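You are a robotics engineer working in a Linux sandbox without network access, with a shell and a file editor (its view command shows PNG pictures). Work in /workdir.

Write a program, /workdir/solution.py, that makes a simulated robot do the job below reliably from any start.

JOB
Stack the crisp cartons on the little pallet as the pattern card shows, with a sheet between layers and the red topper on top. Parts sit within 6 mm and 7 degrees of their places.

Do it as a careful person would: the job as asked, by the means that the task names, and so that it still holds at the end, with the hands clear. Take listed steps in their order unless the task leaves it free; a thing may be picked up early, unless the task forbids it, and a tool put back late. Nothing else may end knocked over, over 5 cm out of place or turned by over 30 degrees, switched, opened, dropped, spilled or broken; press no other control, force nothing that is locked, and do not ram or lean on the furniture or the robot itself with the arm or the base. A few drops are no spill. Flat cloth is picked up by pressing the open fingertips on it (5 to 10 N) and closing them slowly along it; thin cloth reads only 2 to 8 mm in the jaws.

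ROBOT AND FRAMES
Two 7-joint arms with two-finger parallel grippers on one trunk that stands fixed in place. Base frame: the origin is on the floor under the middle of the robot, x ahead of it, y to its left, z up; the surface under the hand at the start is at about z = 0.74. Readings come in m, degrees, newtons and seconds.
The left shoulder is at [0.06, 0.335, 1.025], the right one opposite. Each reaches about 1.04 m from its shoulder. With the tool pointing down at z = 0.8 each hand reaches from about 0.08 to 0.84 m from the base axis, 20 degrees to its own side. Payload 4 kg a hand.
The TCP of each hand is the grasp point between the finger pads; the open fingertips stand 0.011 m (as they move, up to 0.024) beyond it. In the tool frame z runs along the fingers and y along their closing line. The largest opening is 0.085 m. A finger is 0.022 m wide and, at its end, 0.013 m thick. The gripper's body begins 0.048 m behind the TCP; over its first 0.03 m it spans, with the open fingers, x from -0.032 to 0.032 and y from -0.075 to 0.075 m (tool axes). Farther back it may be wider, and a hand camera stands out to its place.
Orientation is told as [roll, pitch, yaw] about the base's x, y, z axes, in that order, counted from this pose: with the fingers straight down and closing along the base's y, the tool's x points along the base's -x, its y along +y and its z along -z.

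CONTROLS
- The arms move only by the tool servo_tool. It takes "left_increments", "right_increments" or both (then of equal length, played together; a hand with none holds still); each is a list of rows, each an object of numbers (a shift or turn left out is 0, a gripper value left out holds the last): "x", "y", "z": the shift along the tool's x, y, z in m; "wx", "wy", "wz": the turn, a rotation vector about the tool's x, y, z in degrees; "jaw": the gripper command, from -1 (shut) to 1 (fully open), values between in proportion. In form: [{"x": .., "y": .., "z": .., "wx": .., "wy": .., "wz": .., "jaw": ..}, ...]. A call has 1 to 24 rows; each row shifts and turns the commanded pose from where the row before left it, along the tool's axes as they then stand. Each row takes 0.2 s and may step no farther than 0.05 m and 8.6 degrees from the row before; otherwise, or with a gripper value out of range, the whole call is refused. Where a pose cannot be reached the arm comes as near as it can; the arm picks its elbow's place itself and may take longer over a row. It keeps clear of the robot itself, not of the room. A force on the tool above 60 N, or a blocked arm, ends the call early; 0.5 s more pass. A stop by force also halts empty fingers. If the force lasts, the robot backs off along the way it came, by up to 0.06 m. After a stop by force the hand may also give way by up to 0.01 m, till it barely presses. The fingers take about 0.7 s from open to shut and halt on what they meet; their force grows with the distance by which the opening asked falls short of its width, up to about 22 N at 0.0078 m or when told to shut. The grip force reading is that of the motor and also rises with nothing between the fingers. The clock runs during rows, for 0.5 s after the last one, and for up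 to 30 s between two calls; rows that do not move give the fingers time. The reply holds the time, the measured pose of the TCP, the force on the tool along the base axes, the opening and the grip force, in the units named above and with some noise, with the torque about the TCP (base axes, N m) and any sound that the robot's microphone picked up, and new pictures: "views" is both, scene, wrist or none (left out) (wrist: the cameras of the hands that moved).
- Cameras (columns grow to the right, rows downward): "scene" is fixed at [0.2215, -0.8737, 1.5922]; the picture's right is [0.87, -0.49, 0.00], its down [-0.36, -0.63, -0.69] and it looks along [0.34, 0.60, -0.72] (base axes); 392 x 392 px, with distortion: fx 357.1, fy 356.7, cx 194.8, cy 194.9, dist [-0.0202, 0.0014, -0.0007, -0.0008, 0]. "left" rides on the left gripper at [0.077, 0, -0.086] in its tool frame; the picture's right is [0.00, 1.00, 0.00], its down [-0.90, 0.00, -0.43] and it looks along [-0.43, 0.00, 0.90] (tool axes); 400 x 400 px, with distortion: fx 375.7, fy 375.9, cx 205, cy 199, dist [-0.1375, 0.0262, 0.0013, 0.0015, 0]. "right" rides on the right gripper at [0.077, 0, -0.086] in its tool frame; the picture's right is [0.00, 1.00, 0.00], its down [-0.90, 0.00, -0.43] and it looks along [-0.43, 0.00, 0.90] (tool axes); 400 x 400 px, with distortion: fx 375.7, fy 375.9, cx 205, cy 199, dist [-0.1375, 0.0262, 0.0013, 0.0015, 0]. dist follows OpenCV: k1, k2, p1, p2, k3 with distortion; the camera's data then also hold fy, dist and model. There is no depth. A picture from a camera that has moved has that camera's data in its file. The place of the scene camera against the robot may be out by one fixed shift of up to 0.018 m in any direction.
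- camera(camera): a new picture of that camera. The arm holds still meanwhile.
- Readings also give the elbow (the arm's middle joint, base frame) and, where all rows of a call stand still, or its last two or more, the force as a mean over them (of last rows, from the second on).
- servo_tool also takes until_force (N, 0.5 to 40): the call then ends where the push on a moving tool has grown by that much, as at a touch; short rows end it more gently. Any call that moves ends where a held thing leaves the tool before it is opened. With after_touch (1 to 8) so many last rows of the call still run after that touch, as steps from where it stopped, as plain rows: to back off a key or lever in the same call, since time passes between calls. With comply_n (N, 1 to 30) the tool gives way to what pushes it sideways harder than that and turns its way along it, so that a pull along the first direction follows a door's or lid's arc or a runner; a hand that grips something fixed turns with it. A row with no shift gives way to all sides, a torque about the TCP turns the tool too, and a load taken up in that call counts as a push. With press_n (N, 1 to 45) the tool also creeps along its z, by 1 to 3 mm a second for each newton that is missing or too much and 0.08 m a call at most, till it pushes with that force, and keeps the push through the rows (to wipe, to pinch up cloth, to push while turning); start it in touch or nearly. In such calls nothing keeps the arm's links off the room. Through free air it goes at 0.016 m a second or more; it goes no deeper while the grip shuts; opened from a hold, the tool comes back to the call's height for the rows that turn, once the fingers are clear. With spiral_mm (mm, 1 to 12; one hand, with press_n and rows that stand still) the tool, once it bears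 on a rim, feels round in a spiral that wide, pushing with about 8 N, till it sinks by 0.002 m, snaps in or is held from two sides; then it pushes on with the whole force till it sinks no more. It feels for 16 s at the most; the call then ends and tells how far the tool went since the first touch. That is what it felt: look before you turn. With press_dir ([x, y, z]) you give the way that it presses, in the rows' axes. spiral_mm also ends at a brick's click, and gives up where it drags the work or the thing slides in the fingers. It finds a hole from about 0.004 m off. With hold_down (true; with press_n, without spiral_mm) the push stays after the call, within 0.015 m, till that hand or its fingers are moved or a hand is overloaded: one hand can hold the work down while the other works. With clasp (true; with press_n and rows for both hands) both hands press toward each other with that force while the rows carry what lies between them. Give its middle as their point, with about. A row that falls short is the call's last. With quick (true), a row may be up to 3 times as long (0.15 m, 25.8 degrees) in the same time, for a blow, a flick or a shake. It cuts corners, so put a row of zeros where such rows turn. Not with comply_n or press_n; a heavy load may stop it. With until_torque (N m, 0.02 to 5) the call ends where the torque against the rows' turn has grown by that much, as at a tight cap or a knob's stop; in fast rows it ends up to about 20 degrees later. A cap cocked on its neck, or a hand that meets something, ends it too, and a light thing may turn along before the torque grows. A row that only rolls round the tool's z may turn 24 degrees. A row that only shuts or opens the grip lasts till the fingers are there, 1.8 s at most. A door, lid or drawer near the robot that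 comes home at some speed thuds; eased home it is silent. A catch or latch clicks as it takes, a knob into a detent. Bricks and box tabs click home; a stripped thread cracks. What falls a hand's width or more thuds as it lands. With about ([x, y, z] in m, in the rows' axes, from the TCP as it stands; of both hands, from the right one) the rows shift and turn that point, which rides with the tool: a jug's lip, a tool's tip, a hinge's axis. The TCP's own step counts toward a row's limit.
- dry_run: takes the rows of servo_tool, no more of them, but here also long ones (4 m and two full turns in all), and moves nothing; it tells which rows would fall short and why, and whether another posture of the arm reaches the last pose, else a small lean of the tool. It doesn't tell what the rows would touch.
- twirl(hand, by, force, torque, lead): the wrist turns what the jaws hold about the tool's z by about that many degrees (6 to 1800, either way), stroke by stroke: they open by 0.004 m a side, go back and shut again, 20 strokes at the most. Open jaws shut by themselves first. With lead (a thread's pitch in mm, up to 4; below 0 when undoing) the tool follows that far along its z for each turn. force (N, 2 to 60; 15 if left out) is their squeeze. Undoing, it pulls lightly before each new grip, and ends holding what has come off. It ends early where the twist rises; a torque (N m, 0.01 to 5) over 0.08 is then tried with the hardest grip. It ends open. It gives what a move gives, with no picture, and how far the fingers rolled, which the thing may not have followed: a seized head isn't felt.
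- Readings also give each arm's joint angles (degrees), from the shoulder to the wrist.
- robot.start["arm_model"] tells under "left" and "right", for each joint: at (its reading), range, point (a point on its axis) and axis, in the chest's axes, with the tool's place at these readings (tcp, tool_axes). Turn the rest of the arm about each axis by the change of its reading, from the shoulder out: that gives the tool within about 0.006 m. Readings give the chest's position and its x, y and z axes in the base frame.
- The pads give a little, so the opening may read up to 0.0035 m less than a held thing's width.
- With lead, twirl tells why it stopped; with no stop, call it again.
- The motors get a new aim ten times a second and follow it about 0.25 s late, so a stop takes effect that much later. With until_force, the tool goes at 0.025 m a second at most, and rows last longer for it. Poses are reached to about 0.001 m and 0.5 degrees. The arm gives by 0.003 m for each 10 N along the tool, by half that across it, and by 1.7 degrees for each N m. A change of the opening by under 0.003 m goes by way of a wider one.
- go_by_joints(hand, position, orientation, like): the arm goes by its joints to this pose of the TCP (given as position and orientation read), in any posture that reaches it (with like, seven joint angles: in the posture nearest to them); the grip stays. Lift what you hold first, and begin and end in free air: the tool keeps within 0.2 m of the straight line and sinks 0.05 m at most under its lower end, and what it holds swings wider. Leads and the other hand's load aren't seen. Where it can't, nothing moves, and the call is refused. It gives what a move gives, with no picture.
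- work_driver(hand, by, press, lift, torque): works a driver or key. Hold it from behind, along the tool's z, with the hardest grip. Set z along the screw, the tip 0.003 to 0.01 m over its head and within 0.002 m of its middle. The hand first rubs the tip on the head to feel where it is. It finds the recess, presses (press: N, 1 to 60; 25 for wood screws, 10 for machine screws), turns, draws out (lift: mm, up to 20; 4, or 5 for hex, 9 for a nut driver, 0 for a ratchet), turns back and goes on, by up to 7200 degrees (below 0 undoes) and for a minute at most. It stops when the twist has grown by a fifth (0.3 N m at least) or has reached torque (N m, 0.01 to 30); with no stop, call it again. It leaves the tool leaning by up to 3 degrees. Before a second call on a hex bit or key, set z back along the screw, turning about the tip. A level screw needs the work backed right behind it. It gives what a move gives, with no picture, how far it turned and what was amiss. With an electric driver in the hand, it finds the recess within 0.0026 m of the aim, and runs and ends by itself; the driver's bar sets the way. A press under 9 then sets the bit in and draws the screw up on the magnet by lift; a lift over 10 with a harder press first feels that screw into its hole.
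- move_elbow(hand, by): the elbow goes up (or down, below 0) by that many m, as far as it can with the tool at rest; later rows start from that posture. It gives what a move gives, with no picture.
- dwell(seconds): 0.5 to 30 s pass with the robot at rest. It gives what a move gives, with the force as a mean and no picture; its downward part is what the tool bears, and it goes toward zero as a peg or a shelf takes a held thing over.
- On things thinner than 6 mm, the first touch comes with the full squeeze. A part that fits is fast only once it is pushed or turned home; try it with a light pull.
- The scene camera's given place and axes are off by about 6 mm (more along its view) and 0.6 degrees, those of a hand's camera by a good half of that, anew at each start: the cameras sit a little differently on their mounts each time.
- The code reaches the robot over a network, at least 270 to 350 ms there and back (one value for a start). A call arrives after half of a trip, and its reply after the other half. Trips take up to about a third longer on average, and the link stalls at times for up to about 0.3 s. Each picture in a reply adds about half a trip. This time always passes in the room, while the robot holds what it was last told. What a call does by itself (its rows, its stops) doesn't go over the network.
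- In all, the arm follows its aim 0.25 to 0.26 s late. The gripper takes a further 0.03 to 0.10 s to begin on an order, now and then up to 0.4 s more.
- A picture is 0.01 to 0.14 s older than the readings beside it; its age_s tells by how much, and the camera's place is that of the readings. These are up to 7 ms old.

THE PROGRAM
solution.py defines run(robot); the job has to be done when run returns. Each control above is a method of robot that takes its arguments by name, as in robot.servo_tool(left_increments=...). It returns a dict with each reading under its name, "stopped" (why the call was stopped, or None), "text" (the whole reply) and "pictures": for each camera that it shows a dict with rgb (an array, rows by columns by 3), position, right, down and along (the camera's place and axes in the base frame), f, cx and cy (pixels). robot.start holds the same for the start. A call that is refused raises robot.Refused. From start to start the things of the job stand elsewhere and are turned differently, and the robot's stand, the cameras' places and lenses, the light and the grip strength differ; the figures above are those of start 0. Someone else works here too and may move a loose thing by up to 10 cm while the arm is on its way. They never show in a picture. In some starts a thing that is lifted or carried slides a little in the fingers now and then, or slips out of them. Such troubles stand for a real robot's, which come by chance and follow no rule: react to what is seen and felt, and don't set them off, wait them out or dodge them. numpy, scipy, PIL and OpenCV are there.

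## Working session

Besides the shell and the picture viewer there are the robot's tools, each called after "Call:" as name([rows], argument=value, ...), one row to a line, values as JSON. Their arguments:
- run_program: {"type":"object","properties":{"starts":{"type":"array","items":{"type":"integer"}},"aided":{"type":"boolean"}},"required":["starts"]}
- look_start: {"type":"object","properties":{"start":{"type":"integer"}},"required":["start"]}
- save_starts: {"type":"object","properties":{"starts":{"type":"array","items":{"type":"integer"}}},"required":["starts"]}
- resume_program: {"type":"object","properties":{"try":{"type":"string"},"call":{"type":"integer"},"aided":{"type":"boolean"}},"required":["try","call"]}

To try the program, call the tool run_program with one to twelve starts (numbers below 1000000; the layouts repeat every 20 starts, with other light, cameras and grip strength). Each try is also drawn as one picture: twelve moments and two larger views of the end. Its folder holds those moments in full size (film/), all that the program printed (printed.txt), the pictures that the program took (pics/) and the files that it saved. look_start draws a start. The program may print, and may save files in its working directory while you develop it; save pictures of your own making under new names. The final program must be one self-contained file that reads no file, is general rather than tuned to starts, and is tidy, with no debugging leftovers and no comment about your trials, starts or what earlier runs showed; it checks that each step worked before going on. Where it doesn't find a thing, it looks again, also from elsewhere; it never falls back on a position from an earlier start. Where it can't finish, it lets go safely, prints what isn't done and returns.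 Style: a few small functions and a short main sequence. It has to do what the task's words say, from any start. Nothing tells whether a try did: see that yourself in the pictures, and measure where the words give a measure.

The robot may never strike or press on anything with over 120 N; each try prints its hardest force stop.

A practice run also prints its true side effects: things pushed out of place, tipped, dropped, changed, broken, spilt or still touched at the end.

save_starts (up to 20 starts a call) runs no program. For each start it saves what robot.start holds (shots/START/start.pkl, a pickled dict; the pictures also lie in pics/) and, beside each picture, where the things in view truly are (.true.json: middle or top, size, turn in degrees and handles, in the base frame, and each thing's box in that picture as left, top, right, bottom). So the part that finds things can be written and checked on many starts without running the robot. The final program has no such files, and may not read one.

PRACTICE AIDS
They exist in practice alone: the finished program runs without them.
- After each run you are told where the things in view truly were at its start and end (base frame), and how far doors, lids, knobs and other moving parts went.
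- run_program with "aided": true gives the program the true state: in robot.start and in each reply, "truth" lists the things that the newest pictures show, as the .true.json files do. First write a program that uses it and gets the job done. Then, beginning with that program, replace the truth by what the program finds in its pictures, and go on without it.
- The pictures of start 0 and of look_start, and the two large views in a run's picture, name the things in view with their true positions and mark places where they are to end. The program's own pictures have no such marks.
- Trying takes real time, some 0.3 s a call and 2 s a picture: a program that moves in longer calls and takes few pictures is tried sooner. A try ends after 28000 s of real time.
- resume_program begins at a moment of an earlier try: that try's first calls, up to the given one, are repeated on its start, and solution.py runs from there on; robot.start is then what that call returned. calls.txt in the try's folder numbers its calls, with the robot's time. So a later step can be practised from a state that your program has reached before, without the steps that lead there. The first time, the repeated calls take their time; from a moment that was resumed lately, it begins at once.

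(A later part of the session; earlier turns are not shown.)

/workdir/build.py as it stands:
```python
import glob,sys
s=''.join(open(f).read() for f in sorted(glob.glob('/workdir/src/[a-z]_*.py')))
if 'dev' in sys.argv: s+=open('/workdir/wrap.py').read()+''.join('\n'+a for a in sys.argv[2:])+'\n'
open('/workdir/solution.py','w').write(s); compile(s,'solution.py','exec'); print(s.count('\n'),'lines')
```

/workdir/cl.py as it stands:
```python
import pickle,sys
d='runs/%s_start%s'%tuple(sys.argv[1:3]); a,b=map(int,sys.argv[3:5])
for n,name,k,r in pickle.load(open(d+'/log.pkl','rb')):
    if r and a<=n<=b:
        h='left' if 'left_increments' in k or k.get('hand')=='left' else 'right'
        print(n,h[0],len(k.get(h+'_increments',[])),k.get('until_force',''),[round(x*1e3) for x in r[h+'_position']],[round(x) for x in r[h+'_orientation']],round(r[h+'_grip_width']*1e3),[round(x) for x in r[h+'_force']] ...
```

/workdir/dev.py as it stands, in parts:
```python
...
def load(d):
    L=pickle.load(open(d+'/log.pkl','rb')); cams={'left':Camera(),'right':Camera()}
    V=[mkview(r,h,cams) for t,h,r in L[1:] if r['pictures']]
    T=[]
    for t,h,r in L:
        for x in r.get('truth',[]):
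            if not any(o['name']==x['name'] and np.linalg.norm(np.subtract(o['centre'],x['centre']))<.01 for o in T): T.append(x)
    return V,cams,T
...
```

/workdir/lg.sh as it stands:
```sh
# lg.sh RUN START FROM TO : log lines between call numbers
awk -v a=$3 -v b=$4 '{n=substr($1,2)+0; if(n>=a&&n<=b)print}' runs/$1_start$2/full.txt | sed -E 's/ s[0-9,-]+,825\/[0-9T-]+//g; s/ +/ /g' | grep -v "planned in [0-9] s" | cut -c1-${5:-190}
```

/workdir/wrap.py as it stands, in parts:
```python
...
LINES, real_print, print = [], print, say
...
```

```bash
cd /workdir && python3 build.py && ls -la runs/019_start758 runs/019_start755 runs/019_start753 && ./lg.sh 019 758 60 130; python3 cl.py 019 758 80 95
```

```text
1453 lines
runs/019_start753:
total 84804
drwxr-xr-x   4 agent agent     4096 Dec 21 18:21 .
drwxr-xr-x 106 agent agent     4096 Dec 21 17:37 ..
-rw-r--r--   1 agent agent    17096 Jan  1  1970 calls.txt
drwxr-xr-x   2 agent agent     4096 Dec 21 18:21 film
-rw-r--r--   1 agent agent  1047761 Jan  1  1970 film.png
-rw-r--r--   1 agent agent    19336 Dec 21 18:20 full.txt
-rw-r--r--   1 agent agent 85636313 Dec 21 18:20 log.pkl
drwxr-xr-x   2 agent agent    16384 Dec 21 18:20 pics
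-rw-r--r--   1 agent agent      531 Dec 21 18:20 printed.txt
-rw-r--r--   1 agent agent    75246 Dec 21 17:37 solution.py

runs/019_start755:
total 80408
drwxr-xr-x   4 agent agent     4096 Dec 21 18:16 .
drwxr-xr-x 106 agent agent     4096 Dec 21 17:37 ..
-rw-r--r--   1 agent agent    15997 Jan  1  1970 calls.txt
drwxr-xr-x   2 agent agent     4096 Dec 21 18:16 film
-rw-r--r--   1 agent agent  1089781 Jan  1  1970 film.png
-rw-r--r--   1 agent agent    18077 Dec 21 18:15 full.txt
-rw-r--r--   1 agent agent 81098486 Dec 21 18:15 log.pkl
drwxr-xr-x   2 agent agent    12288 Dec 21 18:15 pics
-rw-r--r--   1 agent agent      461 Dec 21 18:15 printed.txt
-rw-r--r--   1 agent agent    75246 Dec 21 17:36 solution.py

runs/019_start758:
total 81740
drwxr-xr-x   4 agent agent     4096 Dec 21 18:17 .
drwxr-xr-x 106 agent agent     4096 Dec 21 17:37 ..
-rw-r--r--   1 agent agent    15297 Jan  1  1970 calls.txt
drwxr-xr-x   2 agent agent     4096 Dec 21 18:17 film
-rw-r--r--   1 agent agent  1160372 Jan  1  1970 film.png
-rw-r--r--   1 agent agent    18669 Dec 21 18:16 full.txt
-rw-r--r--   1 agent agent 82393876 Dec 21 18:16 log.pkl
drwxr-xr-x   2 agent agent    12288 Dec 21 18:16 pics
-rw-r--r--   1 agent agent      530 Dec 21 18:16 printed.txt
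-rw-r--r--   1 agent agent    75246 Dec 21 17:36 solution.py
[64 193s] locate orange resting 1.00 moved [-0.8 -0.5 0. ] [ 0. 0. -0.1] err [ 0.5 0.9 0. -0. 0. ]
[64 193s] pick orange left cost 1.3 [667.5 30.2 773. ] -> [ 442.6 -104.1 805. ] stack grip 0.0 0 [ 0. 0. -88.1] [ 0. 0. -179.9] 0.0744
[68 208s] locate orange resting 1.00 moved [-0.3 -0.4 0. ] [0. 0. 0.] err [ 1. -2. 0. -0.1 0. ]
[77 221s] locate orange gripped 1.00 moved [-0.3 -0.5 -2.1] [ 0. -0.3 -0. ] err [ 0.7 -2.3 -2.1 -0.1 0. ]
[77 221s] sits orange True err [ 0.2 -2. 0. -0.1 0. ]
[77 221s] held 0.0488 15.1
[89 243s] locate orange resting 1.00 moved [ 0.1 -0.4 0. ] [ 0. 0. -0.1] err [ 0.9 -1.7 0. -0.2 0. ]
[89 243s] Looking again: the hand doesn't reach its way
[117 315s] update: missing {} o555,194,772/87 o484,-344,772/85 o525,-132,805/89 o667,30,773/91 g629,153,772/85 g570,16,772/70 g375,212,772/84 g402,-538,772/84 b459,194,772/77 b475,17,772/84 
[117 315s] pick orange left cost 1.9 [667.5 30.5 773. ] -> [ 442.6 -104.1 805. ] stack grip 0.7 0 [ 0. 0. -88.2] [ 0. 0. -179.9] 0.0664
[119 324s] locate orange resting 1.00 moved [-0.4 -0.4 0. ] [0. 0. 0.] err [ 0.9 -1.9 0. -0.2 0. ]
[124 332s] locate orange gripped 1.00 moved [-0.9 -0.6 -2.8] [-0. -0.5 -0. ] err [ 0.9 -2.7 -2.8 -0.3 0. ]
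[124 332s] sits orange True err [ 0.3 -1.9 0. -0.3 0. ]
[124 332s] held 0.049 13.7
[124 332s] !! test drop in row 6
[125 336s] !! left None thud [0.6185, -0.0029, 0.9907] 0.0452
[125 336s] Looking again: the orange part left the fingers
80 l 1  [666, 30, 918] [0, 0, -88] 49 [0, 0, -1] J [31, 60, 19, 33, -16, 88, -113]   
81 l 1  [668, 30, 918] [0, 0, -88] 49 [0, 0, 0] J [31, 60, 19, 33, -16, 89, -113]   
82 l 1 2.5 [667, 30, 882] [0, -1, -88] 49 [1, -1, 0] J [31, 60, 18, 39, -16, 82, -111]   
83 l 1 2.5 [667, 31, 845] [0, 0, -88] 49 [0, -1, 0] J [32, 62, 18, 42, -17, 78, -111]   
84 l 1 2.5 [667, 30, 808] [0, 0, -88] 49 [0, 0, -1] J [32, 64, 18, 44, -17, 74, -111]   
85 l 1 2.5 [668, 30, 797] [0, 0, -88] 49 [0, 0, 2] J [32, 64, 18, 45, -17, 72, -110] stopped in row 1 (left hand): the force   
86 l 2  [668, 30, 797] [0, 0, -88] 60 [1, -1, 0] J [32, 64, 18, 45, -17, 72, -110]   
87 l 2  [668, 30, 867] [0, 0, -88] 60 [0, 0, 0] J [32, 61, 18, 40, -16, 81, -112]   
88 l 2  [668, 30, 866] [0, 0, -88] 85 [0, 0, -1] J [32, 61, 18, 40, -16, 81, -112]   
89 l 2  [668, 30, 866] [0, 0, -88] 85 [0, 1, 0] J [32, 61, 18, 40, -16, 81, -112]   
90 l 22  [478, 562, 1064] [0, 0, 165] 85 [0, 0, 0] J [-30, 23, -2, 74, 0, 83, 44]   
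91 l 3  [420, 600, 1081] [0, 0, 150] 85 [0, 0, 0] J [-39, 19, -3, 77, 1, 84, 66]   
92 r 18  [549, -150, 1098] [0, 0, -90] 85 [1, 1, 0] J [6, 32, -29, 56, 15, 95, 60]   
93 r 2  [549, -151, 1098] [0, 0, -90] 85 [1, -1, 0] J [6, 32, -29, 57, 15, 94, 60]   
94 r 11  [551, -419, 1100] [0, 0, -90] 85 [-1, 0, 0] J [-26, 29, -28, 62, 13, 92, 91]   
95 r 2  [551, -419, 1100] [0, 0, -90] 85 [0, 1, 0] J [-26, 29, -28, 62, 13, 92, 91]   
```

```bash
cd /workdir && ./lg.sh 019 755 470 540; python3 cl.py 019 755 500 516
```

```text
[482 1112s] locate sheet resting 0.99 moved [23.9 -0.2 0. ] [0. 0. 0.1] err [-1. -1. 0.5 0.1 0. ]
[488 1130s] locate sheet resting 0.96 moved [-0.1 -0.2 0. ] [ 0. 0. -0.] err [-0.8 -1.1 0.5 0.1 0. ]
[488 1130s] LEVEL done sheet [array([-0.8, -1.1, 0.5, 0.1, 0. ])] real 1658
[488 1130s] pick blue left cost 2.4 [ 270.1 -334.4 773. ] -> [ 424. -132.8 943. ] stack grip 0.7 0 [ 0. 0. 83.4] [ 0. 0. 90.] 0.0744
[492 1147s] locate blue resting 1.00 moved [ 1.7 -0.8 0. ] [ 0. 0. -0.4] err [ 0.1 1.2 -0. 0.1 0. ]
[500 1159s] locate blue gripped 1.00 moved [ 0.2 -0.2 -1.1] [ 0. -0. 0.] err [ 0.1 1.2 -1.1 0.1 0. ]
[500 1159s] sits blue True err [-0.1 1. -0. 0.1 0. ]
[500 1159s] held 0.0488 14.0
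[512 1181s] locate blue resting 1.00 moved [-0. -0.7 0. ] [ 0. 0. -0.5] err [-0.3 1.5 -0. -0.1 0. ]
[512 1181s] Looking again: the hand doesn't reach its way
[540 1257s] update: missing {} b381,18,773/87 b372,167,772/83 b372,-470,772/83 b269,-336,772/83 t519,-420,740/91 
[540 1257s] pick blue left cost 3.9 [ 269.7 -336.3 773. ] -> [ 424. -132.8 943. ] stack grip 0.7 0 [-0. 25. 83.1] [-0. 25. 90.] 0.061399999999999996
500 l 2  [275, -317, 797] [0, 0, 83] 49 [0, 0, 3] J [60, 70, -41, 42, 39, 77, 10]   
501 l 18  [273, -317, 993] [0, 0, 83] 49 [0, 1, 0] J [72, 68, -39, 1, 38, 111, 25]   left hand out of reach, approached as far as the arm can: row 6 (row 6: joint 4 at its end (1 is at the should
502 l 7  [272, -321, 920] [0, 0, 84] 49 [-1, 0, -1] J [64, 65, -40, 28, 36, 93, 15]   
503 l 1  [272, -319, 921] [0, 0, 84] 49 [0, 0, 0] J [64, 64, -40, 29, 36, 92, 14]   
504 l 1  [272, -318, 920] [0, 0, 83] 49 [0, 0, 0] J [64, 65, -40, 27, 36, 94, 16]   
505 l 1 2.5 [270, -317, 883] [0, 0, 84] 49 [0, 1, 0] J [62, 65, -40, 35, 35, 86, 12]   
506 l 1 2.5 [272, -319, 845] [0, 0, 84] 49 [0, 0, 0] J [62, 67, -39, 38, 36, 82, 12]   
507 l 1 2.5 [273, -317, 806] [0, 0, 83] 49 [0, 0, 1] J [61, 69, -38, 42, 36, 77, 11]   
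508 l 1 2.5 [273, -318, 797] [0, 0, 83] 49 [0, 0, 0] J [61, 69, -38, 42, 36, 76, 11] stopped in row 1 (left hand): the force   
509 l 2  [273, -318, 797] [0, 0, 83] 60 [0, 0, 0] J [61, 70, -38, 41, 36, 77, 12]   
510 l 2  [271, -319, 867] [0, 0, 83] 60 [0, -1, 0] J [63, 66, -38, 35, 34, 85, 13]   
511 l 2  [271, -320, 868] [0, 0, 83] 85 [0, 0, 0] J [63, 66, -38, 35, 34, 85, 13]   
512 l 2  [271, -320, 868] [0, 0, 83] 85 [0, 0, 0] J [63, 66, -38, 35, 34, 85, 13]   
513 l 24  [601, 269, 1004] [0, 0, 123] 85 [0, 0, 0] J [-13, 40, -39, 66, 24, 83, 34]   
514 l 14  [419, 603, 1079] [0, 0, 150] 85 [1, -1, -1] J [-60, 22, -34, 77, 12, 84, 57]   
515 r 18  [550, -148, 1097] [0, 0, -90] 85 [0, 0, 0] J [-1, 37, -49, 56, 27, 98, 52]   
516 r 2  [551, -148, 1098] [0, 0, -90] 85 [0, 0, 0] J [-1, 37, -49, 56, 27, 97, 52]   
```

```bash
cd /workdir && python3 cl.py 019 758 76 80; python3 - <<'E'
import pickle
for d,ns in (('019_start758',(78,)),('019_start755',(501,))):
  for n,name,k,r in pickle.load(open('runs/%s/log.pkl'%d,'rb')):
    if r and n in ns: print(r['text'][:900])
E
```

```text
76 l 2  [668, 30, 797] [0, 0, -88] 49 [-1, 0, 4] J [30, 64, 13, 45, -12, 71, -113]   
77 l 2  [668, 30, 797] [0, 0, -88] 49 [0, 0, 2] J [30, 64, 13, 45, -12, 71, -113]   
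78 l 18  [669, 31, 1002] [0, 0, -88] 49 [0, 0, 0] J [26, 66, 13, 1, -13, 112, -118]   left hand out of reach, approached as far as the arm can: row 6 (row 6: joint 4 at its end (1 is at the should
79 l 8  [668, 30, 918] [0, 0, -88] 49 [0, 0, 0] J [31, 60, 19, 33, -16, 89, -113]   
80 l 1  [666, 30, 918] [0, 0, -88] 49 [0, 0, -1] J [31, 60, 19, 33, -16, 88, -113]   
clock: 224.1
left_position: [0.669, 0.0309, 1.0021]
left_orientation: [0.2, -0.3, -88.0]
left_force: [0.4, -0.2, -0.5]
left_ft_torque: [0.0, 0.01, 0.02]
left_grip_width: 0.0488
left_gripper_force: 14.8
left_joint angles: [26.2, 66.3, 13.3, 1.2, -13.4, 112.2, -117.9]
left_elbow: [0.4081, 0.1646, 1.1937]
left hand out of reach, approached as far as the arm can: row 6 (row 6: joint 4 at its end (1 is at the shoulder); short by 0.013 m and 0.0 degrees)
right_position: [0.4173, -0.5999, 1.0791]
right_orientation: [-0.3, 0.2, -150.0]
right_force: [-0.3, 0.7, 0.0]
right_ft_torque: [-0.02, 0.0, 0.01]
right_grip_width: 0.0853
right_gripper_force: 0.0
right_joint angles: [-45.5, 19.5, -11.9, 77.1, 3.6, 84.0, 63.9]
right_elbow: [0.1551, -0.4325, 1.4209]
left joints allow a turn about the tool's z of: [290.0, -60.0]
chest position: [-0.0, -0.0, 1.0248]
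chest axes: [[1.0, 0.0, 0.0], [0.0, 1.0, 0.0], 
clock: 1162.2
left_position: [0.2734, -0.3169, 0.9931]
left_orientation: [-0.2, 0.0, 83.1]
left_force: [0.3, 0.9, 0.4]
left_ft_torque: [0.04, -0.01, 0.0]
left_grip_width: 0.0488
left_gripper_force: 13.2
left_joint angles: [71.7, 68.0, -38.6, 1.1, 38.5, 111.0, 24.7]
left_elbow: [0.188, -0.0344, 1.186]
left hand out of reach, approached as far as the arm can: row 6 (row 6: joint 4 at its end (1 is at the shoulder); short by 0.026 m and 0.0 degrees)
right_position: [0.4196, -0.5976, 1.0803]
right_orientation: [-0.2, -0.2, -150.2]
right_force: [0.1, -0.6, -0.6]
right_ft_torque: [0.0, -0.02, 0.02]
right_grip_width: 0.0848
right_gripper_force: 0.1
right_joint angles: [-60.9, 23.2, -37.7, 76.0, 14.0, 85.7, 54.2]
right_elbow: [0.1341, -0.4763, 1.414]
left joints allow a turn about the tool's z of: [150.0, -200.0]
chest position: [0.0, 0.0, 1.0245]
chest axes: [[1.0, 0.0, 0.0], [0.0, 1.0, 0.0], [
```

```bash
cd /workdir && cat runs/019_start753/printed.txt; ./lg.sh 019 753 230 520 200 | grep -v "gripped\|held\|sits"
```

```text
[81 235s]   !! test drop in row 14
[82 240s]   !! right None thud [0.4456, -0.0574, 0.948] 0.0451
[82 240s] Looking again: the orange part left the fingers
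[337 800s]   !! test drop in row 8
[338 804s] Looking again: the green part left the fingers
[395 964s] Looking again: the hand doesn't reach its place
[504 1223s]   !! test drop in row 4
[505 1226s]   !! right None thud [0.5985, -0.1481, 1.0924] 0.0001
[505 1226s] Looking again: the sheet part left the fingers
[734 1734s] The stack is complete.
[735 1739s] end, real 2593
[230 591s] locate sheet resting 0.91 moved [26.1 -0.4 0. ] [ 0. 0. -0.3] err [ 0.6 -0.8 0.5 0.1 0. ]
[242 616s] locate sheet resting 0.86 moved [0.2 1.7 0. ] [0. 0. 0.2] err [-0.1 -0.5 0.5 0.3 0. ]
[248 632s] locate sheet resting 0.88 moved [-0.2 -0.1 0. ] [0. 0. 0.1] err [ 0. -0.7 0.5 0.4 0. ]
[248 632s] LEVEL done sheet [array([ 0. , -0.7, 0.5, 0.4, 0. ])] real 817
[248 632s] pick green right cost 0.1 [ 387.4 -393. 773. ] -> [ 525.1 -137.6 874. ] stack grip 0.0 0 [ 0. 0. 86.6] [ 0. 0. -89.8] 0.0744
[250 638s] locate green resting 1.00 moved [0.3 0. 0. ] [0. 0. 0.3] err [ 0.4 -0.7 -0. -0.1 0. ]
[262 660s] follow green 0.99 moved [ 2.1 0.9 -0.1] [ 0. 0.1 -0. ] err [ 1.2 -0.9 -0.5 0.3 0. ]
[267 668s] follow green 0.99 moved [-0.5 0.8 0.2] [0. 0.4 0. ] err [ 1.1 -0.5 0.4 0.3 0. ]
[275 680s] locate green resting 1.00 moved [0.1 0.6 0. ] [0. 0. 0.1] err [ 0.7 -0.7 0. 0.3 0. ]
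[275 680s] pick green right cost 0.7 [371.7 256.8 773. ] -> [ 442.9 -165.2 874. ] stack grip 0.0 0 [ 0. 0. -83.9] [ 0. 0. -179.8] 0.0744
[277 687s] locate green resting 1.00 moved [-1.6 -1.1 0. ] [ 0. 0. -0.1] err [ 0. -0.7 0. -0. 0. ]
[286 704s] follow green 0.99 moved [ 0.8 -0.6 -0.1] [0. 0.2 0. ] err [ 0.6 -0.2 0.2 -0.4 0. ]
[294 718s] follow green 0.98 moved [ 1.4 -0.6 0.4] [-0. -1. -0.] err [ 1.1 -0.2 0.1 -0.5 0. ]
[303 732s] locate green resting 1.00 moved [-0.9 -1.2 0. ] [ 0. 0. -0.] err [ 0. -1.5 0. 0.2 0. ]
[303 732s] pick green left cost 0.0 [654.1 210.6 773. ] -> [415.3 -83.1 874. ] stack grip 0.0 0 [ 0. 0. 87.7] [ 0. 0. 90.2] 0.0744
[306 744s] locate green resting 1.00 moved [-0.6 0.1 0. ] [ 0. 0. -0.] err [-1.1 1.1 0. 0.6 0. ]
[317 763s] follow green 0.99 moved [-0.1 -0.1 0.4] [ 0. -0.3 -0. ] err [0.4 0.6 0.2 0.1 0. ]
[322 774s] follow green 0.99 moved [-0.1 0.1 -0.2] [-0. 0.4 0. ] err [ 0.7 -0.1 0.5 0.1 0. ]
[328 784s] locate green resting 1.00 moved [0.8 1.2 0. ] [0. 0. 0.2] err [-0.9 0.8 0. 0.4 0. ]
[328 784s] pick green left cost 2.0 [552. 70.8 773. ] -> [497.5 -55.4 874. ] stack grip 0.7 0 [ 0. 0. 91.3] [ 0. 0. -179.8] 0.0664
[330 790s] locate green resting 1.00 moved [-0.2 0.6 0. ] [0. 0. 0.] err [-0.6 0.6 0. 0.3 0. ]
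[337 800s] !! test drop in row 8
[338 804s] Looking again: the green part left the fingers
[367 878s] update: missing {} g414,-82,874/90 g441,-166,874/0 g525,-137,874/-89 b470,253,773/92 b483,-434,773/90 b467,100,773/95 b374,-295,773/3 t618,-343,740/92 g584,62,764/-53T89 
[367 878s] planned in 14 s
[367 878s] pick green left cost 10.9 [584.4 62.9 764.9] -> [590.2 89.7 791.8] set_aside grip 1.4 0 [ 0.7 -45. -54.4] [ 0. 45. 90.] 0.078
[369 914s] locate green resting 0.94 moved [-2.7 -0. -0.9] [ 0. -0.1 0. ] err [-2.9 2.5 -0.1 0.2 90. ]
[380 936s] joints left [-25.5, 91.4, -113.8, 96.8, -89.2, -80.7, 175.4] [0.5913, 0.0984, 0.8942]
[395 964s] locate green resting 0.96 moved [1.8 0. 0.4] [-0. 0.4 -0. ] err [-2.2 2.7 -0.1 0.7 90. ]
[395 964s] Looking again: the hand doesn't reach its place
[423 1038s] update: missing {} g414,-82,874/90 g441,-166,874/0 g525,-137,874/-89 b470,254,773/92 b483,-434,773/90 b467,100,773/95 b374,-295,773/3 t618,-343,740/92 g587,60,764/-54T89 
[423 1038s] planned in 20 s
[423 1038s] pick green left cost 10.1 [587.5 60.6 764.9] -> [590.2 89.7 791.8] set_aside grip 0.7 0 [ 0.7 -45. -54.8] [ 0. 45. 90.] 0.07100000000000001
[425 1059s] locate green resting 0.94 moved [-2.4 -0. -0.9] [ 0. -0.1 0. ] err [-2.7 3. -0.1 0.8 90. ]
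[446 1097s] locate green resting 1.00 moved [ 0. -2.5 0.7] [-0.4 0. 0. ] err [-0.5 2.2 -0.2 -1. 90. ]
[446 1097s] pick green left cost 8.5 [589.5 92.2 791.8] -> [590.2 89.7 773. ] set_aside grip 0.0 0 [ 0. -45. 0.4] [-0. 45. 90.] 0.061399999999999996
[448 1107s] locate green resting 1.00 moved [0. 1.7 2.1] [ 0.1 0. -0. ] err [-2.6 0.5 -0.2 -1. 90. ]
[467 1140s] locate green resting 1.00 moved [-2.7 -0.4 0. ] [0. 0. 0.2] err [-0.3 2.3 0. 0.2 0. ]
[467 1140s] pick green left cost 1.4 [589.7 92.3 773. ] -> [497.5 -55.4 874. ] stack grip 0.7 0 [ 0. 0. 90.2] [ 0. 0. -179.8] 0.0744
[469 1145s] locate green resting 1.00 moved [ 1.6 -0.3 0. ] [0. 0. 0.] err [-0.5 0.7 0. 0.2 0. ]
[477 1160s] follow green 0.99 moved [ 0.2 2.1 -0.3] [ 0. -0. -0.] err [-0.9 2.1 -0.3 0.2 0. ]
[482 1171s] follow green 0.99 moved [0.2 2.2 0.1] [-0. -0.6 -0. ] err [-0.5 1.5 0. 0.2 0. ]
[488 1182s] locate green resting 1.00 moved [-0.5 1. 0. ] [ 0. 0. -0.] err [-1.1 1.5 0. 0.2 0. ]
[495 1203s] locate green resting 0.99 moved [-1.6 -1. 0. ] [ 0. 0. -0.3] err [ 0.7 -0.9 0. 0.2 0. ]
[495 1203s] locate green resting 0.99 moved [0.4 0.1 0. ] [0. 0. 0.] err [ 1.1 -1.3 0. -0. 0. ]
[495 1203s] locate green resting 0.92 moved [0.7 0.7 0. ] [ 0. 0. -0.1] err [ 1. -0.8 0. 0. 0. ]
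[495 1203s] locate green resting 0.99 moved [ 1.5 -1.9 0. ] [0. 0. 0.] err [ 0.5 -0.4 0. 0.2 0. ]
[495 1203s] LEVEL done green [array([ 0.7, -0.9, 0. , 0.2, 0. ]), array([ 1.1, -1.3, 0. , -0. , 0. ]), array([ 1. , -0.8, 0. , 0. , 0. ]), array([ 0.5, -0.4, 0. , 0.2, 0. ])] real 1756
[495 1203s] pick sheet right cost 8.8 [675.1 -90.2 825. ] -> [ 470.2 -124.9 947.9] lay_sheet grip 0.0 0 [ 0. 0. -89.9] [ -65. 0. -179.8] 0.028
[498 1213s] locate sheet resting 0.97 moved [-1.1 -0. 0.2] [ 0. -0.1 -0. ] err [ 0.3 -1.3 0. 0.1 90. ]
[504 1223s] !! test drop in row 4
[505 1226s] !! right None thud [0.5985, -0.1481, 1.0924] 0.0001
[505 1226s] Looking again: the sheet part left the fingers
```

```bash
cd /workdir && ./lg.sh 019 753 505 740 260 | grep -v "gripped\|held\|sits"; python3 cl.py 019 753 376 395
```

```text
[505 1226s] !! right None thud [0.5985, -0.1481, 1.0924] 0.0001
[505 1226s] Looking again: the sheet part left the fingers
[533 1299s] update: missing {} b470,253,773/92 b483,-434,773/90 b467,100,773/95 b374,-295,773/3 t618,-343,740/92 s609,-116,800/90T43 
[533 1299s] planned in 49 s
[533 1299s] pick sheet right cost 18.2 [ 609.1 -116.8 800.8] -> [ 470.2 -124.9 947.9] lay_sheet grip 5.7 -40 [-28.5 -38.3 147.7] [-67.1 10.3 157.3] 0.053000000000000005
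[536 1340s] locate sheet resting 1.00 moved [ 1.6 2.3 -2.2] [ 0. -0.7 -0.8] err [ -3.1 1.8 -0.2 -0.8 137. ]
[559 1384s] locate sheet resting 0.88 moved [-7.2 0.2 0. ] [ 0. 0. -1.6] err [ 1. -1.6 0.5 -0.3 180. ]
[573 1414s] locate sheet resting 1.00 moved [31.3 1.5 0. ] [0. 0. 1.5] err [ 0.2 -1.2 0.5 0.2 180. ]
[579 1431s] locate sheet resting 0.99 moved [0. 0.1 0. ] [0. 0. 0.1] err [ 0.2 -1.2 0.5 0.2 180. ]
[579 1431s] LEVEL done sheet [array([ 0.2, -1.2, 0.5, 0.2, 180. ])] real 2142
[579 1431s] pick blue right cost 0.0 [ 374.2 -295.9 773. ] -> [524.9 -82.6 943. ] stack grip 0.0 0 [ 0. 0. -176.2] [ 0. 0. -89.8] 0.0744
[581 1438s] locate blue resting 1.00 moved [-0.1 0.4 0. ] [0. 0. 0.2] err [ 0.1 -0.5 0. -0. 0. ]
[588 1453s] follow blue 0.98 moved [-1.5 0.4 0.2] [0. 0.1 0. ] err [-0.1 -1.3 -0.1 -0.1 0. ]
[592 1460s] follow blue 0.99 moved [ 0.3 0.7 -0.1] [-0. -0.1 -0. ] err [-0.7 -1. 0.4 0. 0. ]
[600 1473s] locate blue resting 1.00 moved [ 0.8 -0.1 0. ] [0. 0. 0.1] err [ 0. -0.8 0. 0.3 0. ]
[600 1473s] pick blue left cost 0.1 [470.8 253.9 773. ] -> [442.5 -55.6 943. ] stack grip 0.0 0 [ 0. 0. 92.2] [ 0. 0. -179.8] 0.0744
[603 1486s] locate blue resting 1.00 moved [0.1 0.1 0. ] [0. 0. 0.2] err [-0.3 1. 0. 0.3 0. ]
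[613 1504s] follow blue 0.99 moved [-0. -1.8 -0.3] [ 0. -0.1 0. ] err [-0.8 1.4 -0. -0.1 1. ]
[621 1519s] follow blue 0.99 moved [ 0. -2. 0.3] [-0. 0.2 0. ] err [-1.4 2.1 -0.4 0.3 1. ]
[628 1530s] locate blue resting 1.00 moved [ 0.2 -0.9 0. ] [0. 0. 0.2] err [-0.7 1.3 0. 0.4 0. ]
[628 1530s] pick blue right cost 0.0 [467.6 100.4 773. ] -> [ 415.5 -138.1 943. ] stack grip 0.0 0 [ 0. 0. -84.4] [ 0. 0. -89.8] 0.0744
[633 1549s] locate blue resting 1.00 moved [-1.8 -0.7 0. ] [0. 0. 0.1] err [ 0.4 -1.3 0. -0.3 0. ]
[643 1568s] follow blue 0.99 moved [-0.2 -0.1 0.1] [-0. -0. -0.] err [ 0.1 -1. -0.3 0.3 0. ]
[651 1582s] follow blue 0.99 moved [ 0.7 -0.2 -0.1] [-0. -0.2 0. ] err [-0.1 -0.1 0.2 0.3 0. ]
[659 1595s] locate blue resting 1.00 moved [-0.8 0.2 0. ] [0. 0. 0.3] err [ 0.3 -0.8 0. 0.5 0. ]
[659 1595s] pick blue right cost 1.5 [ 483.4 -434.8 773. ] -> [ 497.9 -165. 943. ] stack grip 0.7 0 [ 0. 0. 90.4] [ 0. 0. -179.8] 0.0744
[662 1604s] locate blue resting 1.00 moved [-0. 0.3 0. ] [0. 0. 0.1] err [ 0.1 -0.8 0. 0.5 0. ]
[671 1620s] follow blue 0.99 moved [ 0.2 0.8 -0.2] [-0. 0.7 -0. ] err [ 0.9 -0.8 0.3 0.2 0. ]
[679 1635s] follow blue 0.99 moved [0.2 1. 0.2] [ 0. -0.2 0. ] err [ 0.1 -1. -0.4 0.2 1. ]
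[688 1648s] locate blue resting 1.00 moved [0.6 1.6 0. ] [ 0. 0. -0.] err [ 0.3 -0.6 0. 0.2 0. ]
[693 1662s] locate blue resting 0.95 moved [-1.2 2. 0. ] [0. 0. 0.1] err [ 0.5 -0.8 0. 0.5 0. ]
[693 1662s] locate blue resting 0.95 moved [-0.5 0. 0. ] [0. 0. 0.2] err [ 0.8 -0.6 0. 0.4 0. ]
[693 1662s] locate blue resting 0.93 moved [0.1 0.2 0. ] [ 0. 0. -0.1] err [ 0.1 -0.7 0. 0.5 0. ]
[693 1662s] locate blue resting 0.96 moved [0.2 0.2 0. ] [0. 0. 0.] err [-0.2 -0.7 0. 0.3 0. ]
[693 1662s] LEVEL done blue [array([ 0.5, -0.8, 0. , 0.5, 0. ]), array([ 0.8, -0.6, 0. , 0.4, 0. ]), array([ 0.1, -0.7, 0. , 0.5, 0. ]), array([-0.2, -0.7, 0. , 0.3, 0. ])] real 2493
[693 1662s] pick topper right cost 0.0 [ 618.7 -343.3 740. ] -> [ 470.2 -110.3 957.5] stack grip 0.0 0 [ 0. 0. 92.] [ 0. 0. -89.8] 0.039
[695 1668s] locate topper resting 0.97 moved [-0. 0.3 0. ] [0. 0. 0.1] err [ 0.4 -0.3 0.5 0.1 0. ]
[729 1723s] locate topper resting 0.99 moved [-0.7 2.5 0. ] [0. 0. 0.1] err [ 0.7 -1.6 0. 0.3 0. ]
[734 1734s] locate topper resting 0.93 moved [-0.5 0.1 0. ] [0. 0. 0.1] err [ 0.8 -1.1 0. 0.4 0. ]
[734 1734s] LEVEL done topper [array([ 0.8, -1.1, 0. , 0.4, 0. ])] real 2589
[734 1734s] The stack is complete.
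376 l 2  [599, 42, 780] [0, -45, -54] 66 [0, 0, 3] J [-22, 74, -64, 110, -51, -27, -64]   
377 l 2  [599, 42, 780] [0, -45, -54] 66 [-1, 0, 2] J [-22, 74, -64, 110, -51, -27, -64]   
378 l 24  [594, 84, 905] [0, 9, 162] 65 [0, 0, -1] J [-8, 68, -88, 78, -105, -87, 128]   
379 l 1  [593, 86, 904] [0, 13, 155] 65 [-1, 0, -1] J [-11, 68, -89, 83, -103, -83, 132]   
380 l 9  [591, 98, 894] [0, 33, 114] 65 [-1, -1, -1] J [-26, 91, -114, 97, -89, -81, 175]   left hand out of reach, approached as far as the arm can: row 7 (row 7: joint 7 at its end (1 is at the should
381 l 4  [591, 98, 894] [0, 33, 114] 65 [0, -1, -1] J [-26, 91, -114, 97, -89, -81, 175]   left hand out of reach, approached as far as the arm can: row 1 (row 1: joint 7 at its end (1 is at the should
382 l 4  [591, 98, 894] [0, 33, 114] 65 [-1, 0, 0] J [-26, 91, -114, 97, -89, -81, 175]   left hand out of reach, approached as far as the arm can: row 1 (row 1: joint 7 at its end (1 is at the should
383 l 4  [591, 98, 894] [0, 33, 114] 65 [1, 0, -1] J [-26, 91, -114, 97, -89, -81, 175]   left hand out of reach, approached as far as the arm can: row 1 (row 1: joint 7 at its end (1 is at the should
384 l 4  [591, 98, 894] [0, 33, 114] 65 [-1, -1, 0] J [-26, 91, -114, 97, -89, -81, 175]   left hand out of reach, approached as far as the arm can: row 1 (row 1: joint 7 at its end (1 is at the should
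385 l 22  [599, 52, 908] [1, -27, -91] 65 [0, 0, 0] J [-16, 79, -100, 76, -111, -79, 30]   
386 l 5  [600, 41, 901] [1, -45, -55] 65 [0, 0, -2] J [-26, 63, -76, 107, -85, -31, -39]   
387 l 1  [601, 40, 901] [0, -45, -54] 65 [0, 1, 0] J [-26, 64, -76, 107, -84, -30, -39]   
388 l 1 2.5 [601, 38, 866] [1, -45, -54] 65 [1, 0, 0] J [-25, 67, -73, 109, -73, -30, -48]   
389 l 1 2.5 [600, 40, 828] [1, -45, -54] 65 [0, 0, -1] J [-24, 71, -71, 109, -65, -30, -52]   
390 l 1 2.5 [601, 40, 791] [1, -45, -54] 65 [0, 0, -1] J [-24, 77, -70, 110, -56, -32, -55]   
391 l 1 2.5 [601, 39, 782] [1, -45, -55] 65 [0, 1, 0] J [-24, 78, -70, 109, -56, -32, -55] stopped in row 1 (left hand): the force   
392 l 2  [601, 40, 783] [1, -45, -55] 76 [0, 0, 0] J [-24, 78, -70, 109, -56, -32, -55]   
393 l 2  [572, 81, 833] [1, -45, -55] 76 [0, 0, 1] J [-31, 70, -72, 117, -62, -30, -54]   
394 l 2  [572, 81, 833] [1, -45, -55] 85 [0, 0, 0] J [-31, 70, -72, 117, -62, -29, -54]   
395 l 2  [572, 81, 833] [1, -45, -55] 85 [0, 0, 0] J [-31, 70, -72, 117, -62, -29, -54]   
```

View /workdir/runs/019_start753/film.png

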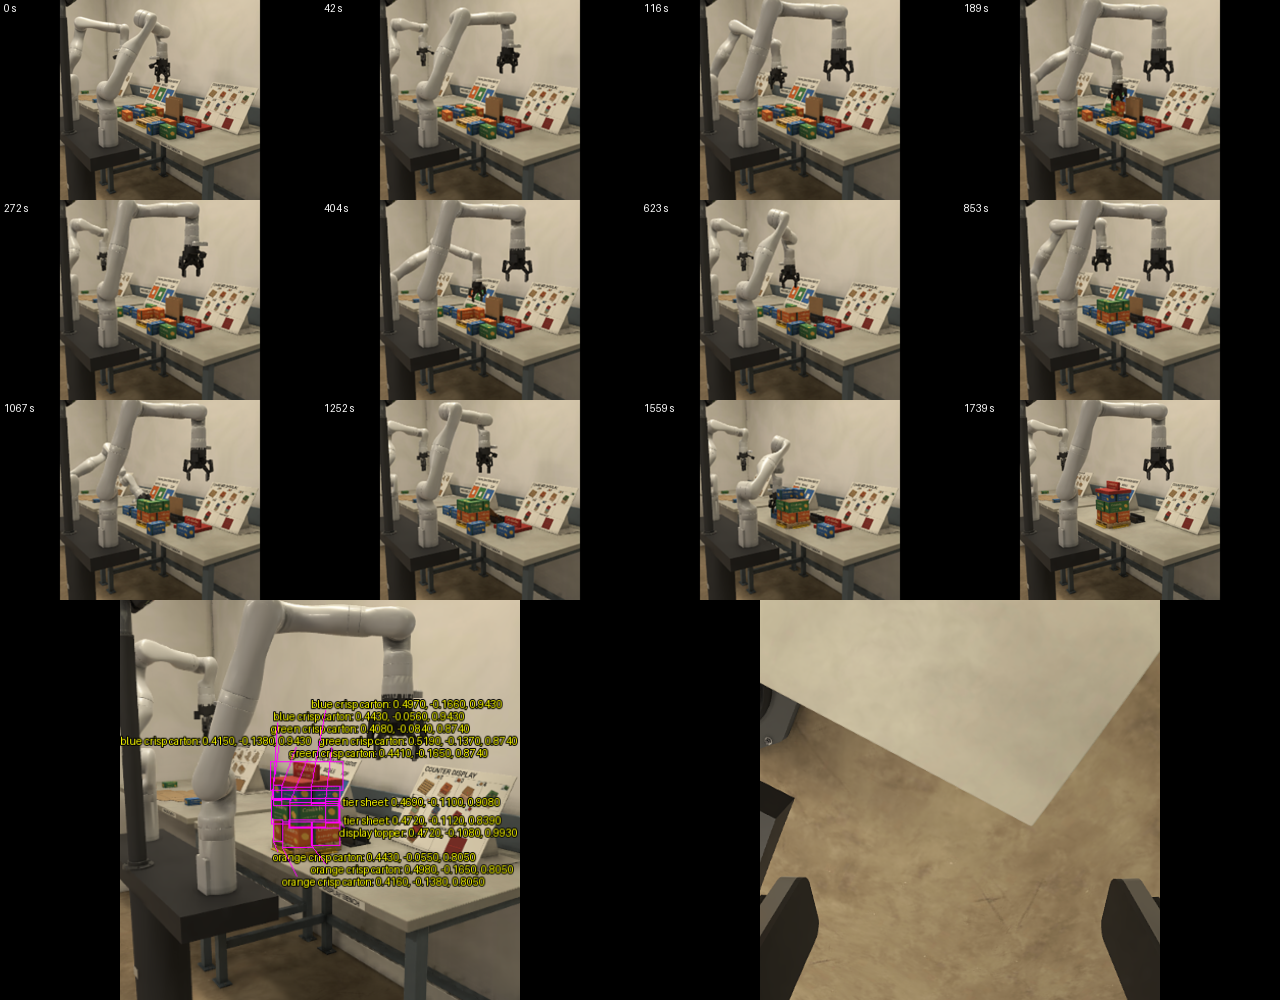

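```bash
cd /workdir && cat > t40.py <<'E'
import pickle,sys
import numpy as np
d='runs/%s_start%s'%tuple(sys.argv[1:3]); name_=sys.argv[3]; a,b=map(int,sys.argv[4:6])
last=None
for n,name,k,r in pickle.load(open(d+'/log.pkl','rb')):
    if r and a<=n<=b and r.get('truth') and r.get('pictures'):
        s=sorted((round(t['centre'][0]*1e3),round(t['centre'][1]*1e3),round(t['centre'][2]*1e3),round(t['yaw'])) for t in r['truth'] if name_ in t['name'])
        if s and s!=last: print(n,s); last=s
E
python3 t40.py 019 753 green 485 740; python3 cl.py 019 753 545 580
```

```text
488 [(415, -83, 874, -90), (441, -165, 874, 180), (498, -56, 874, 0), (525, -137, 874, 90)]
544 [(414, -83, 874, -90), (441, -166, 874, 180), (491, -56, 874, 0), (518, -138, 874, 90)]
556 [(408, -84, 874, -89), (441, -166, 874, 180), (485, -56, 874, 1), (518, -138, 874, 90)]
570 [(408, -84, 874, -89), (441, -165, 874, 180), (485, -56, 874, 1), (519, -137, 874, 90)]
545 r 3  [629, -178, 896] [-30, -37, 146] 6 [6, 1, 4] J [-12, 56, -12, 64, -35, 78, -28]   
546 r 12  [454, -192, 1044] [-66, 9, 159] 3 [0, 0, 0] J [-64, 27, -53, 127, -68, 48, 55]   
547 r 2  [454, -188, 1000] [-67, 10, 158] 3 [0, 0, 1] J [-61, 35, -52, 132, -78, 40, 71]   
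548 r 1  [455, -188, 1002] [-67, 11, 158] 3 [-1, 0, 0] J [-62, 35, -52, 133, -78, 40, 72]   
549 r 1  [455, -187, 1003] [-67, 10, 157] 3 [0, 0, 0] J [-62, 35, -53, 133, -79, 40, 72]   
550 r 1  [454, -187, 1002] [-67, 10, 158] 3 [0, -1, 0] J [-61, 35, -52, 132, -78, 40, 71]   
551 r 1 2 [456, -188, 977] [-67, 10, 158] 3 [-1, 0, 0] J [-59, 40, -51, 133, -81, 37, 78]   
552 r 2  [456, -188, 977] [-67, 10, 158] 85 [0, 0, 0] J [-59, 39, -51, 133, -81, 37, 78]   
553 r 1 3 [456, -188, 952] [-67, 10, 158] 85 [0, 0, 0] J [-58, 44, -49, 134, -84, 35, 86]   
554 r 5  [455, -249, 1052] [-66, 10, 158] 85 [0, 0, 0] J [-70, 26, -48, 124, -62, 57, 54]   
555 r 18  [471, -70, 1080] [0, 0, -90] 85 [0, 0, -1] J [6, 31, -49, 68, 23, 89, 40]   
556 r 2  [471, -70, 1080] [0, 0, -90] 85 [0, 0, 0] J [6, 31, -49, 68, 23, 89, 40]   
557 r 22  [469, -144, 1077] [0, 0, 106] 85 [0, -1, -1] J [16, 19, -12, 78, 4, 83, -103]   
558 r 2  [470, -150, 1077] [0, 0, 90] 85 [0, 0, 0] J [18, 19, -9, 77, 3, 84, -116]   
559 r 2  [470, -150, 1077] [0, 0, 90] 85 [1, -1, 0] J [18, 20, -9, 77, 3, 84, -116]   
560 r 22  [472, -235, 977] [0, 0, -106] 85 [0, 0, 0] J [-16, 25, -42, 95, 18, 67, 45]   
561 r 2  [471, -242, 967] [0, 0, -89] 85 [0, 0, 0] J [-19, 26, -45, 97, 20, 66, 59]   
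562 r 1  [472, -243, 932] [0, 0, -90] 85 [0, 0, 0] J [-18, 29, -43, 100, 22, 60, 57]   
563 r 1  [470, -242, 931] [0, 0, -90] 85 [0, 0, 0] J [-18, 29, -43, 100, 22, 60, 57]   
564 r 1 2 [472, -243, 912] [0, 0, -89] 85 [0, 0, -1] J [-17, 30, -42, 102, 24, 57, 56]   
565 r 1 3 [472, -222, 911] [0, 0, -90] 85 [0, 1, 0] J [-14, 31, -42, 101, 24, 57, 53]   
566 r 1 3 [471, -200, 912] [0, 0, -90] 85 [0, 0, -2] J [-11, 31, -42, 100, 24, 58, 50]   
567 r 1  [470, -209, 911] [0, 0, -90] 85 [-1, 0, 0] J [-12, 31, -42, 101, 24, 57, 51]   
568 r 2  [470, -209, 961] [0, 0, -90] 85 [0, -1, 0] J [-14, 27, -45, 96, 21, 65, 54]   
569 r 8  [469, -70, 1077] [0, 0, -90] 85 [1, 0, 0] J [8, 30, -44, 69, 21, 89, 41]   
570 r 2  [469, -70, 1077] [0, 0, -90] 85 [0, 0, 0] J [8, 30, -44, 69, 20, 89, 42]   
571 r 22  [471, -143, 1077] [0, 0, 106] 85 [0, 1, 0] J [19, 20, -8, 77, 3, 84, -101]   
572 r 2  [470, -151, 1078] [0, 0, 90] 85 [0, 0, 0] J [20, 19, -5, 78, 2, 83, -115]   
573 r 2  [471, -151, 1078] [0, 0, 90] 85 [0, 0, 1] J [20, 19, -5, 78, 2, 83, -115]   
574 r 22  [471, -78, 1060] [0, 0, -106] 85 [0, 0, 1] J [8, 29, -42, 72, 19, 85, 27]   
575 r 2  [470, -70, 1062] [0, 0, -90] 85 [0, -1, 0] J [7, 31, -45, 71, 21, 86, 41]   
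576 r 2  [470, -70, 1062] [0, 0, -90] 85 [-1, -1, 0] J [7, 30, -45, 71, 21, 86, 41]   
577 r 22  [471, -143, 1060] [0, 0, 106] 85 [0, 0, 0] J [18, 20, -9, 80, 3, 80, -102]   
578 r 2  [471, -151, 1060] [0, 0, 90] 85 [0, 1, -1] J [20, 19, -5, 80, 2, 80, -115]   
579 r 2  [471, -151, 1060] [0, 0, 90] 85 [0, 0, 0] J [20, 19, -5, 80, 2, 80, -115]   
580 r 13  [373, -296, 907] [0, 0, -176] 85 [-1, 0, 0] J [-8, 13, -16, 121, 5, 46, -8]   
```

```bash
cd /workdir && ./lg.sh 019 748 290 520 260 | grep -v "gripped\|held\|sits"; python3 cl.py 019 748 364 372;  python3 cl.py 019 748 395 400
```

```text
[294 635s] locate green resting 1.00 moved [-2.1 1.5 0. ] [ 0. 0. -0.] err [-0.5 0.3 -0. -0.3 0. ]
[300 644s] !! test drop in row 12
[301 649s] !! right None thud [0.3836, -0.0612, 1.0167] 0.0452
[301 649s] Looking again: the green part left the fingers
[329 726s] update: missing {'green': 1} g312,-132,874/-90 g421,-186,874/89 g341,-213,874/179 b367,198,773/105 b359,-500,772/84 b369,59,772/88 b269,-324,772/81 t516,-428,740/92 
[355 824s] update: missing {} g312,-132,874/-90 g421,-186,874/89 g341,-213,874/179 b367,198,773/105 b359,-500,772/84 b369,59,772/88 b269,-324,772/81 t516,-428,740/92 g388,-36,778/0T58 
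[355 824s] planned in 14 s
[355 824s] pick green right cost 15.1 [388.8 -36.2 778.2] -> [548.9 141. 791.8] set_aside grip 2.0 0 [ 33.6 -21. 166.3] [ 0. 65. -180.] 0.07100000000000001
[359 867s] locate green resting 0.98 moved [-0.9 -0.4 0.7] [0. 0.2 0.1] err [-1.1 -0. -0.8 -0. 59. ]
[369 881s] Looking again: the hand doesn't reach its way
[378 897s] Looking again: the hand doesn't reach its way
[406 968s] update: missing {} g312,-132,874/-90 g421,-186,874/89 g341,-213,874/179 b367,198,773/105 b359,-500,772/84 b369,60,772/88 b269,-325,772/81 t516,-428,740/92 g390,-33,777/0T59 
[406 968s] planned in 11 s
[406 968s] pick green right cost 17.6 [390.1 -33.7 777.5] -> [548.9 141. 791.8] set_aside grip 2.0 0 [ 32.8 -20.4 166.4] [ 0. 65. -180.] 0.07400000000000001
[410 995s] locate green resting 0.88 moved [-0.6 -0.5 0.8] [0. 0.5 0.3] err [-0.4 0.4 -0.5 0.1 60. ]
[421 1010s] Looking again: the hand doesn't reach its way
[456 1094s] update: missing {} g312,-132,874/-90 g420,-186,874/89 g341,-213,874/179 b367,198,773/105 b359,-500,772/84 b368,63,772/89 b269,-324,772/81 t516,-428,740/92 g393,-33,771/2T76 
[456 1094s] planned in 88 s
[456 1094s] Looking again: no way was found to bring a green part
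[483 1194s] update: missing {} g312,-132,874/-90 g421,-186,874/89 g341,-213,874/179 b367,198,773/105 b359,-500,772/84 b369,63,772/89 b269,-325,772/81 t516,-428,740/92 g393,-33,771/2T76 
[483 1194s] planned in 131 s
[483 1194s] Looking again: no way was found to bring a green part
[510 1292s] update: missing {} g312,-132,874/-90 g420,-186,874/89 g341,-213,874/179 b367,198,773/105 b359,-500,772/84 b369,63,772/89 b269,-324,772/81 t516,-428,740/92 g393,-33,771/2T76 
[510 1292s] planned in 130 s
[510 1292s] Looking again: no way was found to bring a green part
364 r 1 4 [436, -20, 807] [34, -21, 167] 71 [0, 0, -1] J [42, 69, 1, 45, 4, 105, -49]   
365 r 1 4 [428, -28, 791] [34, -21, 166] 71 [0, 0, 0] J [42, 68, 0, 49, 4, 101, -49]   
366 r 2  [428, -28, 791] [34, -21, 166] 64 [0, 0, 0] J [42, 68, 0, 49, 4, 101, -49]   
367 r 2  [428, -28, 791] [34, -21, 166] 64 [0, 1, 1] J [42, 68, 0, 49, 4, 101, -49]   
368 r 18  [429, -28, 944] [33, -21, 167] 64 [-1, 0, -1] J [42, 58, 1, 42, 4, 118, -48]   right hand out of reach, approached as far as the arm can: row 5 (row 5: joint 6 at its end (1 is at the shoul
369 r 7  [429, -28, 949] [33, -20, 167] 64 [0, 0, 0] J [42, 58, 1, 42, 4, 118, -48]   right hand out of reach, approached as far as the arm can: row 1 (row 1: joint 6 at its end (1 is at the shoul
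370 r 1 3 [432, -28, 911] [33, -20, 167] 64 [0, 1, 0] J [42, 60, 1, 45, 4, 113, -48]   
371 r 1 3 [431, -29, 877] [33, -20, 167] 64 [1, 1, 0] J [42, 62, 1, 48, 4, 109, -48]   
372 r 1 3 [429, -28, 840] [33, -20, 167] 64 [0, 0, -1] J [42, 64, 1, 50, 3, 104, -49]   
395 l 1  [450, 1, 1100] [0, 0, 90] 85 [1, 0, 0] J [25, 31, -30, 59, 15, 94, 39]   
396 l 2  [450, 0, 1100] [0, 0, 90] 85 [0, 0, 0] J [25, 31, -30, 59, 15, 94, 39]   
397 l 9  [580, 147, 1101] [0, 0, 90] 85 [0, 0, 1] J [7, 37, -30, 47, 18, 99, 61]   
398 l 2  [580, 148, 1101] [0, 0, 90] 85 [0, 0, -1] J [7, 37, -30, 47, 18, 99, 61]   
399 l 13  [552, 264, 1101] [0, 0, 180] 85 [0, 0, 0] J [1, 26, -11, 63, 5, 91, -11]   
400 l 2  [552, 263, 1101] [0, 0, 180] 85 [-1, 0, 0] J [1, 26, -11, 63, 5, 91, -11]   
```

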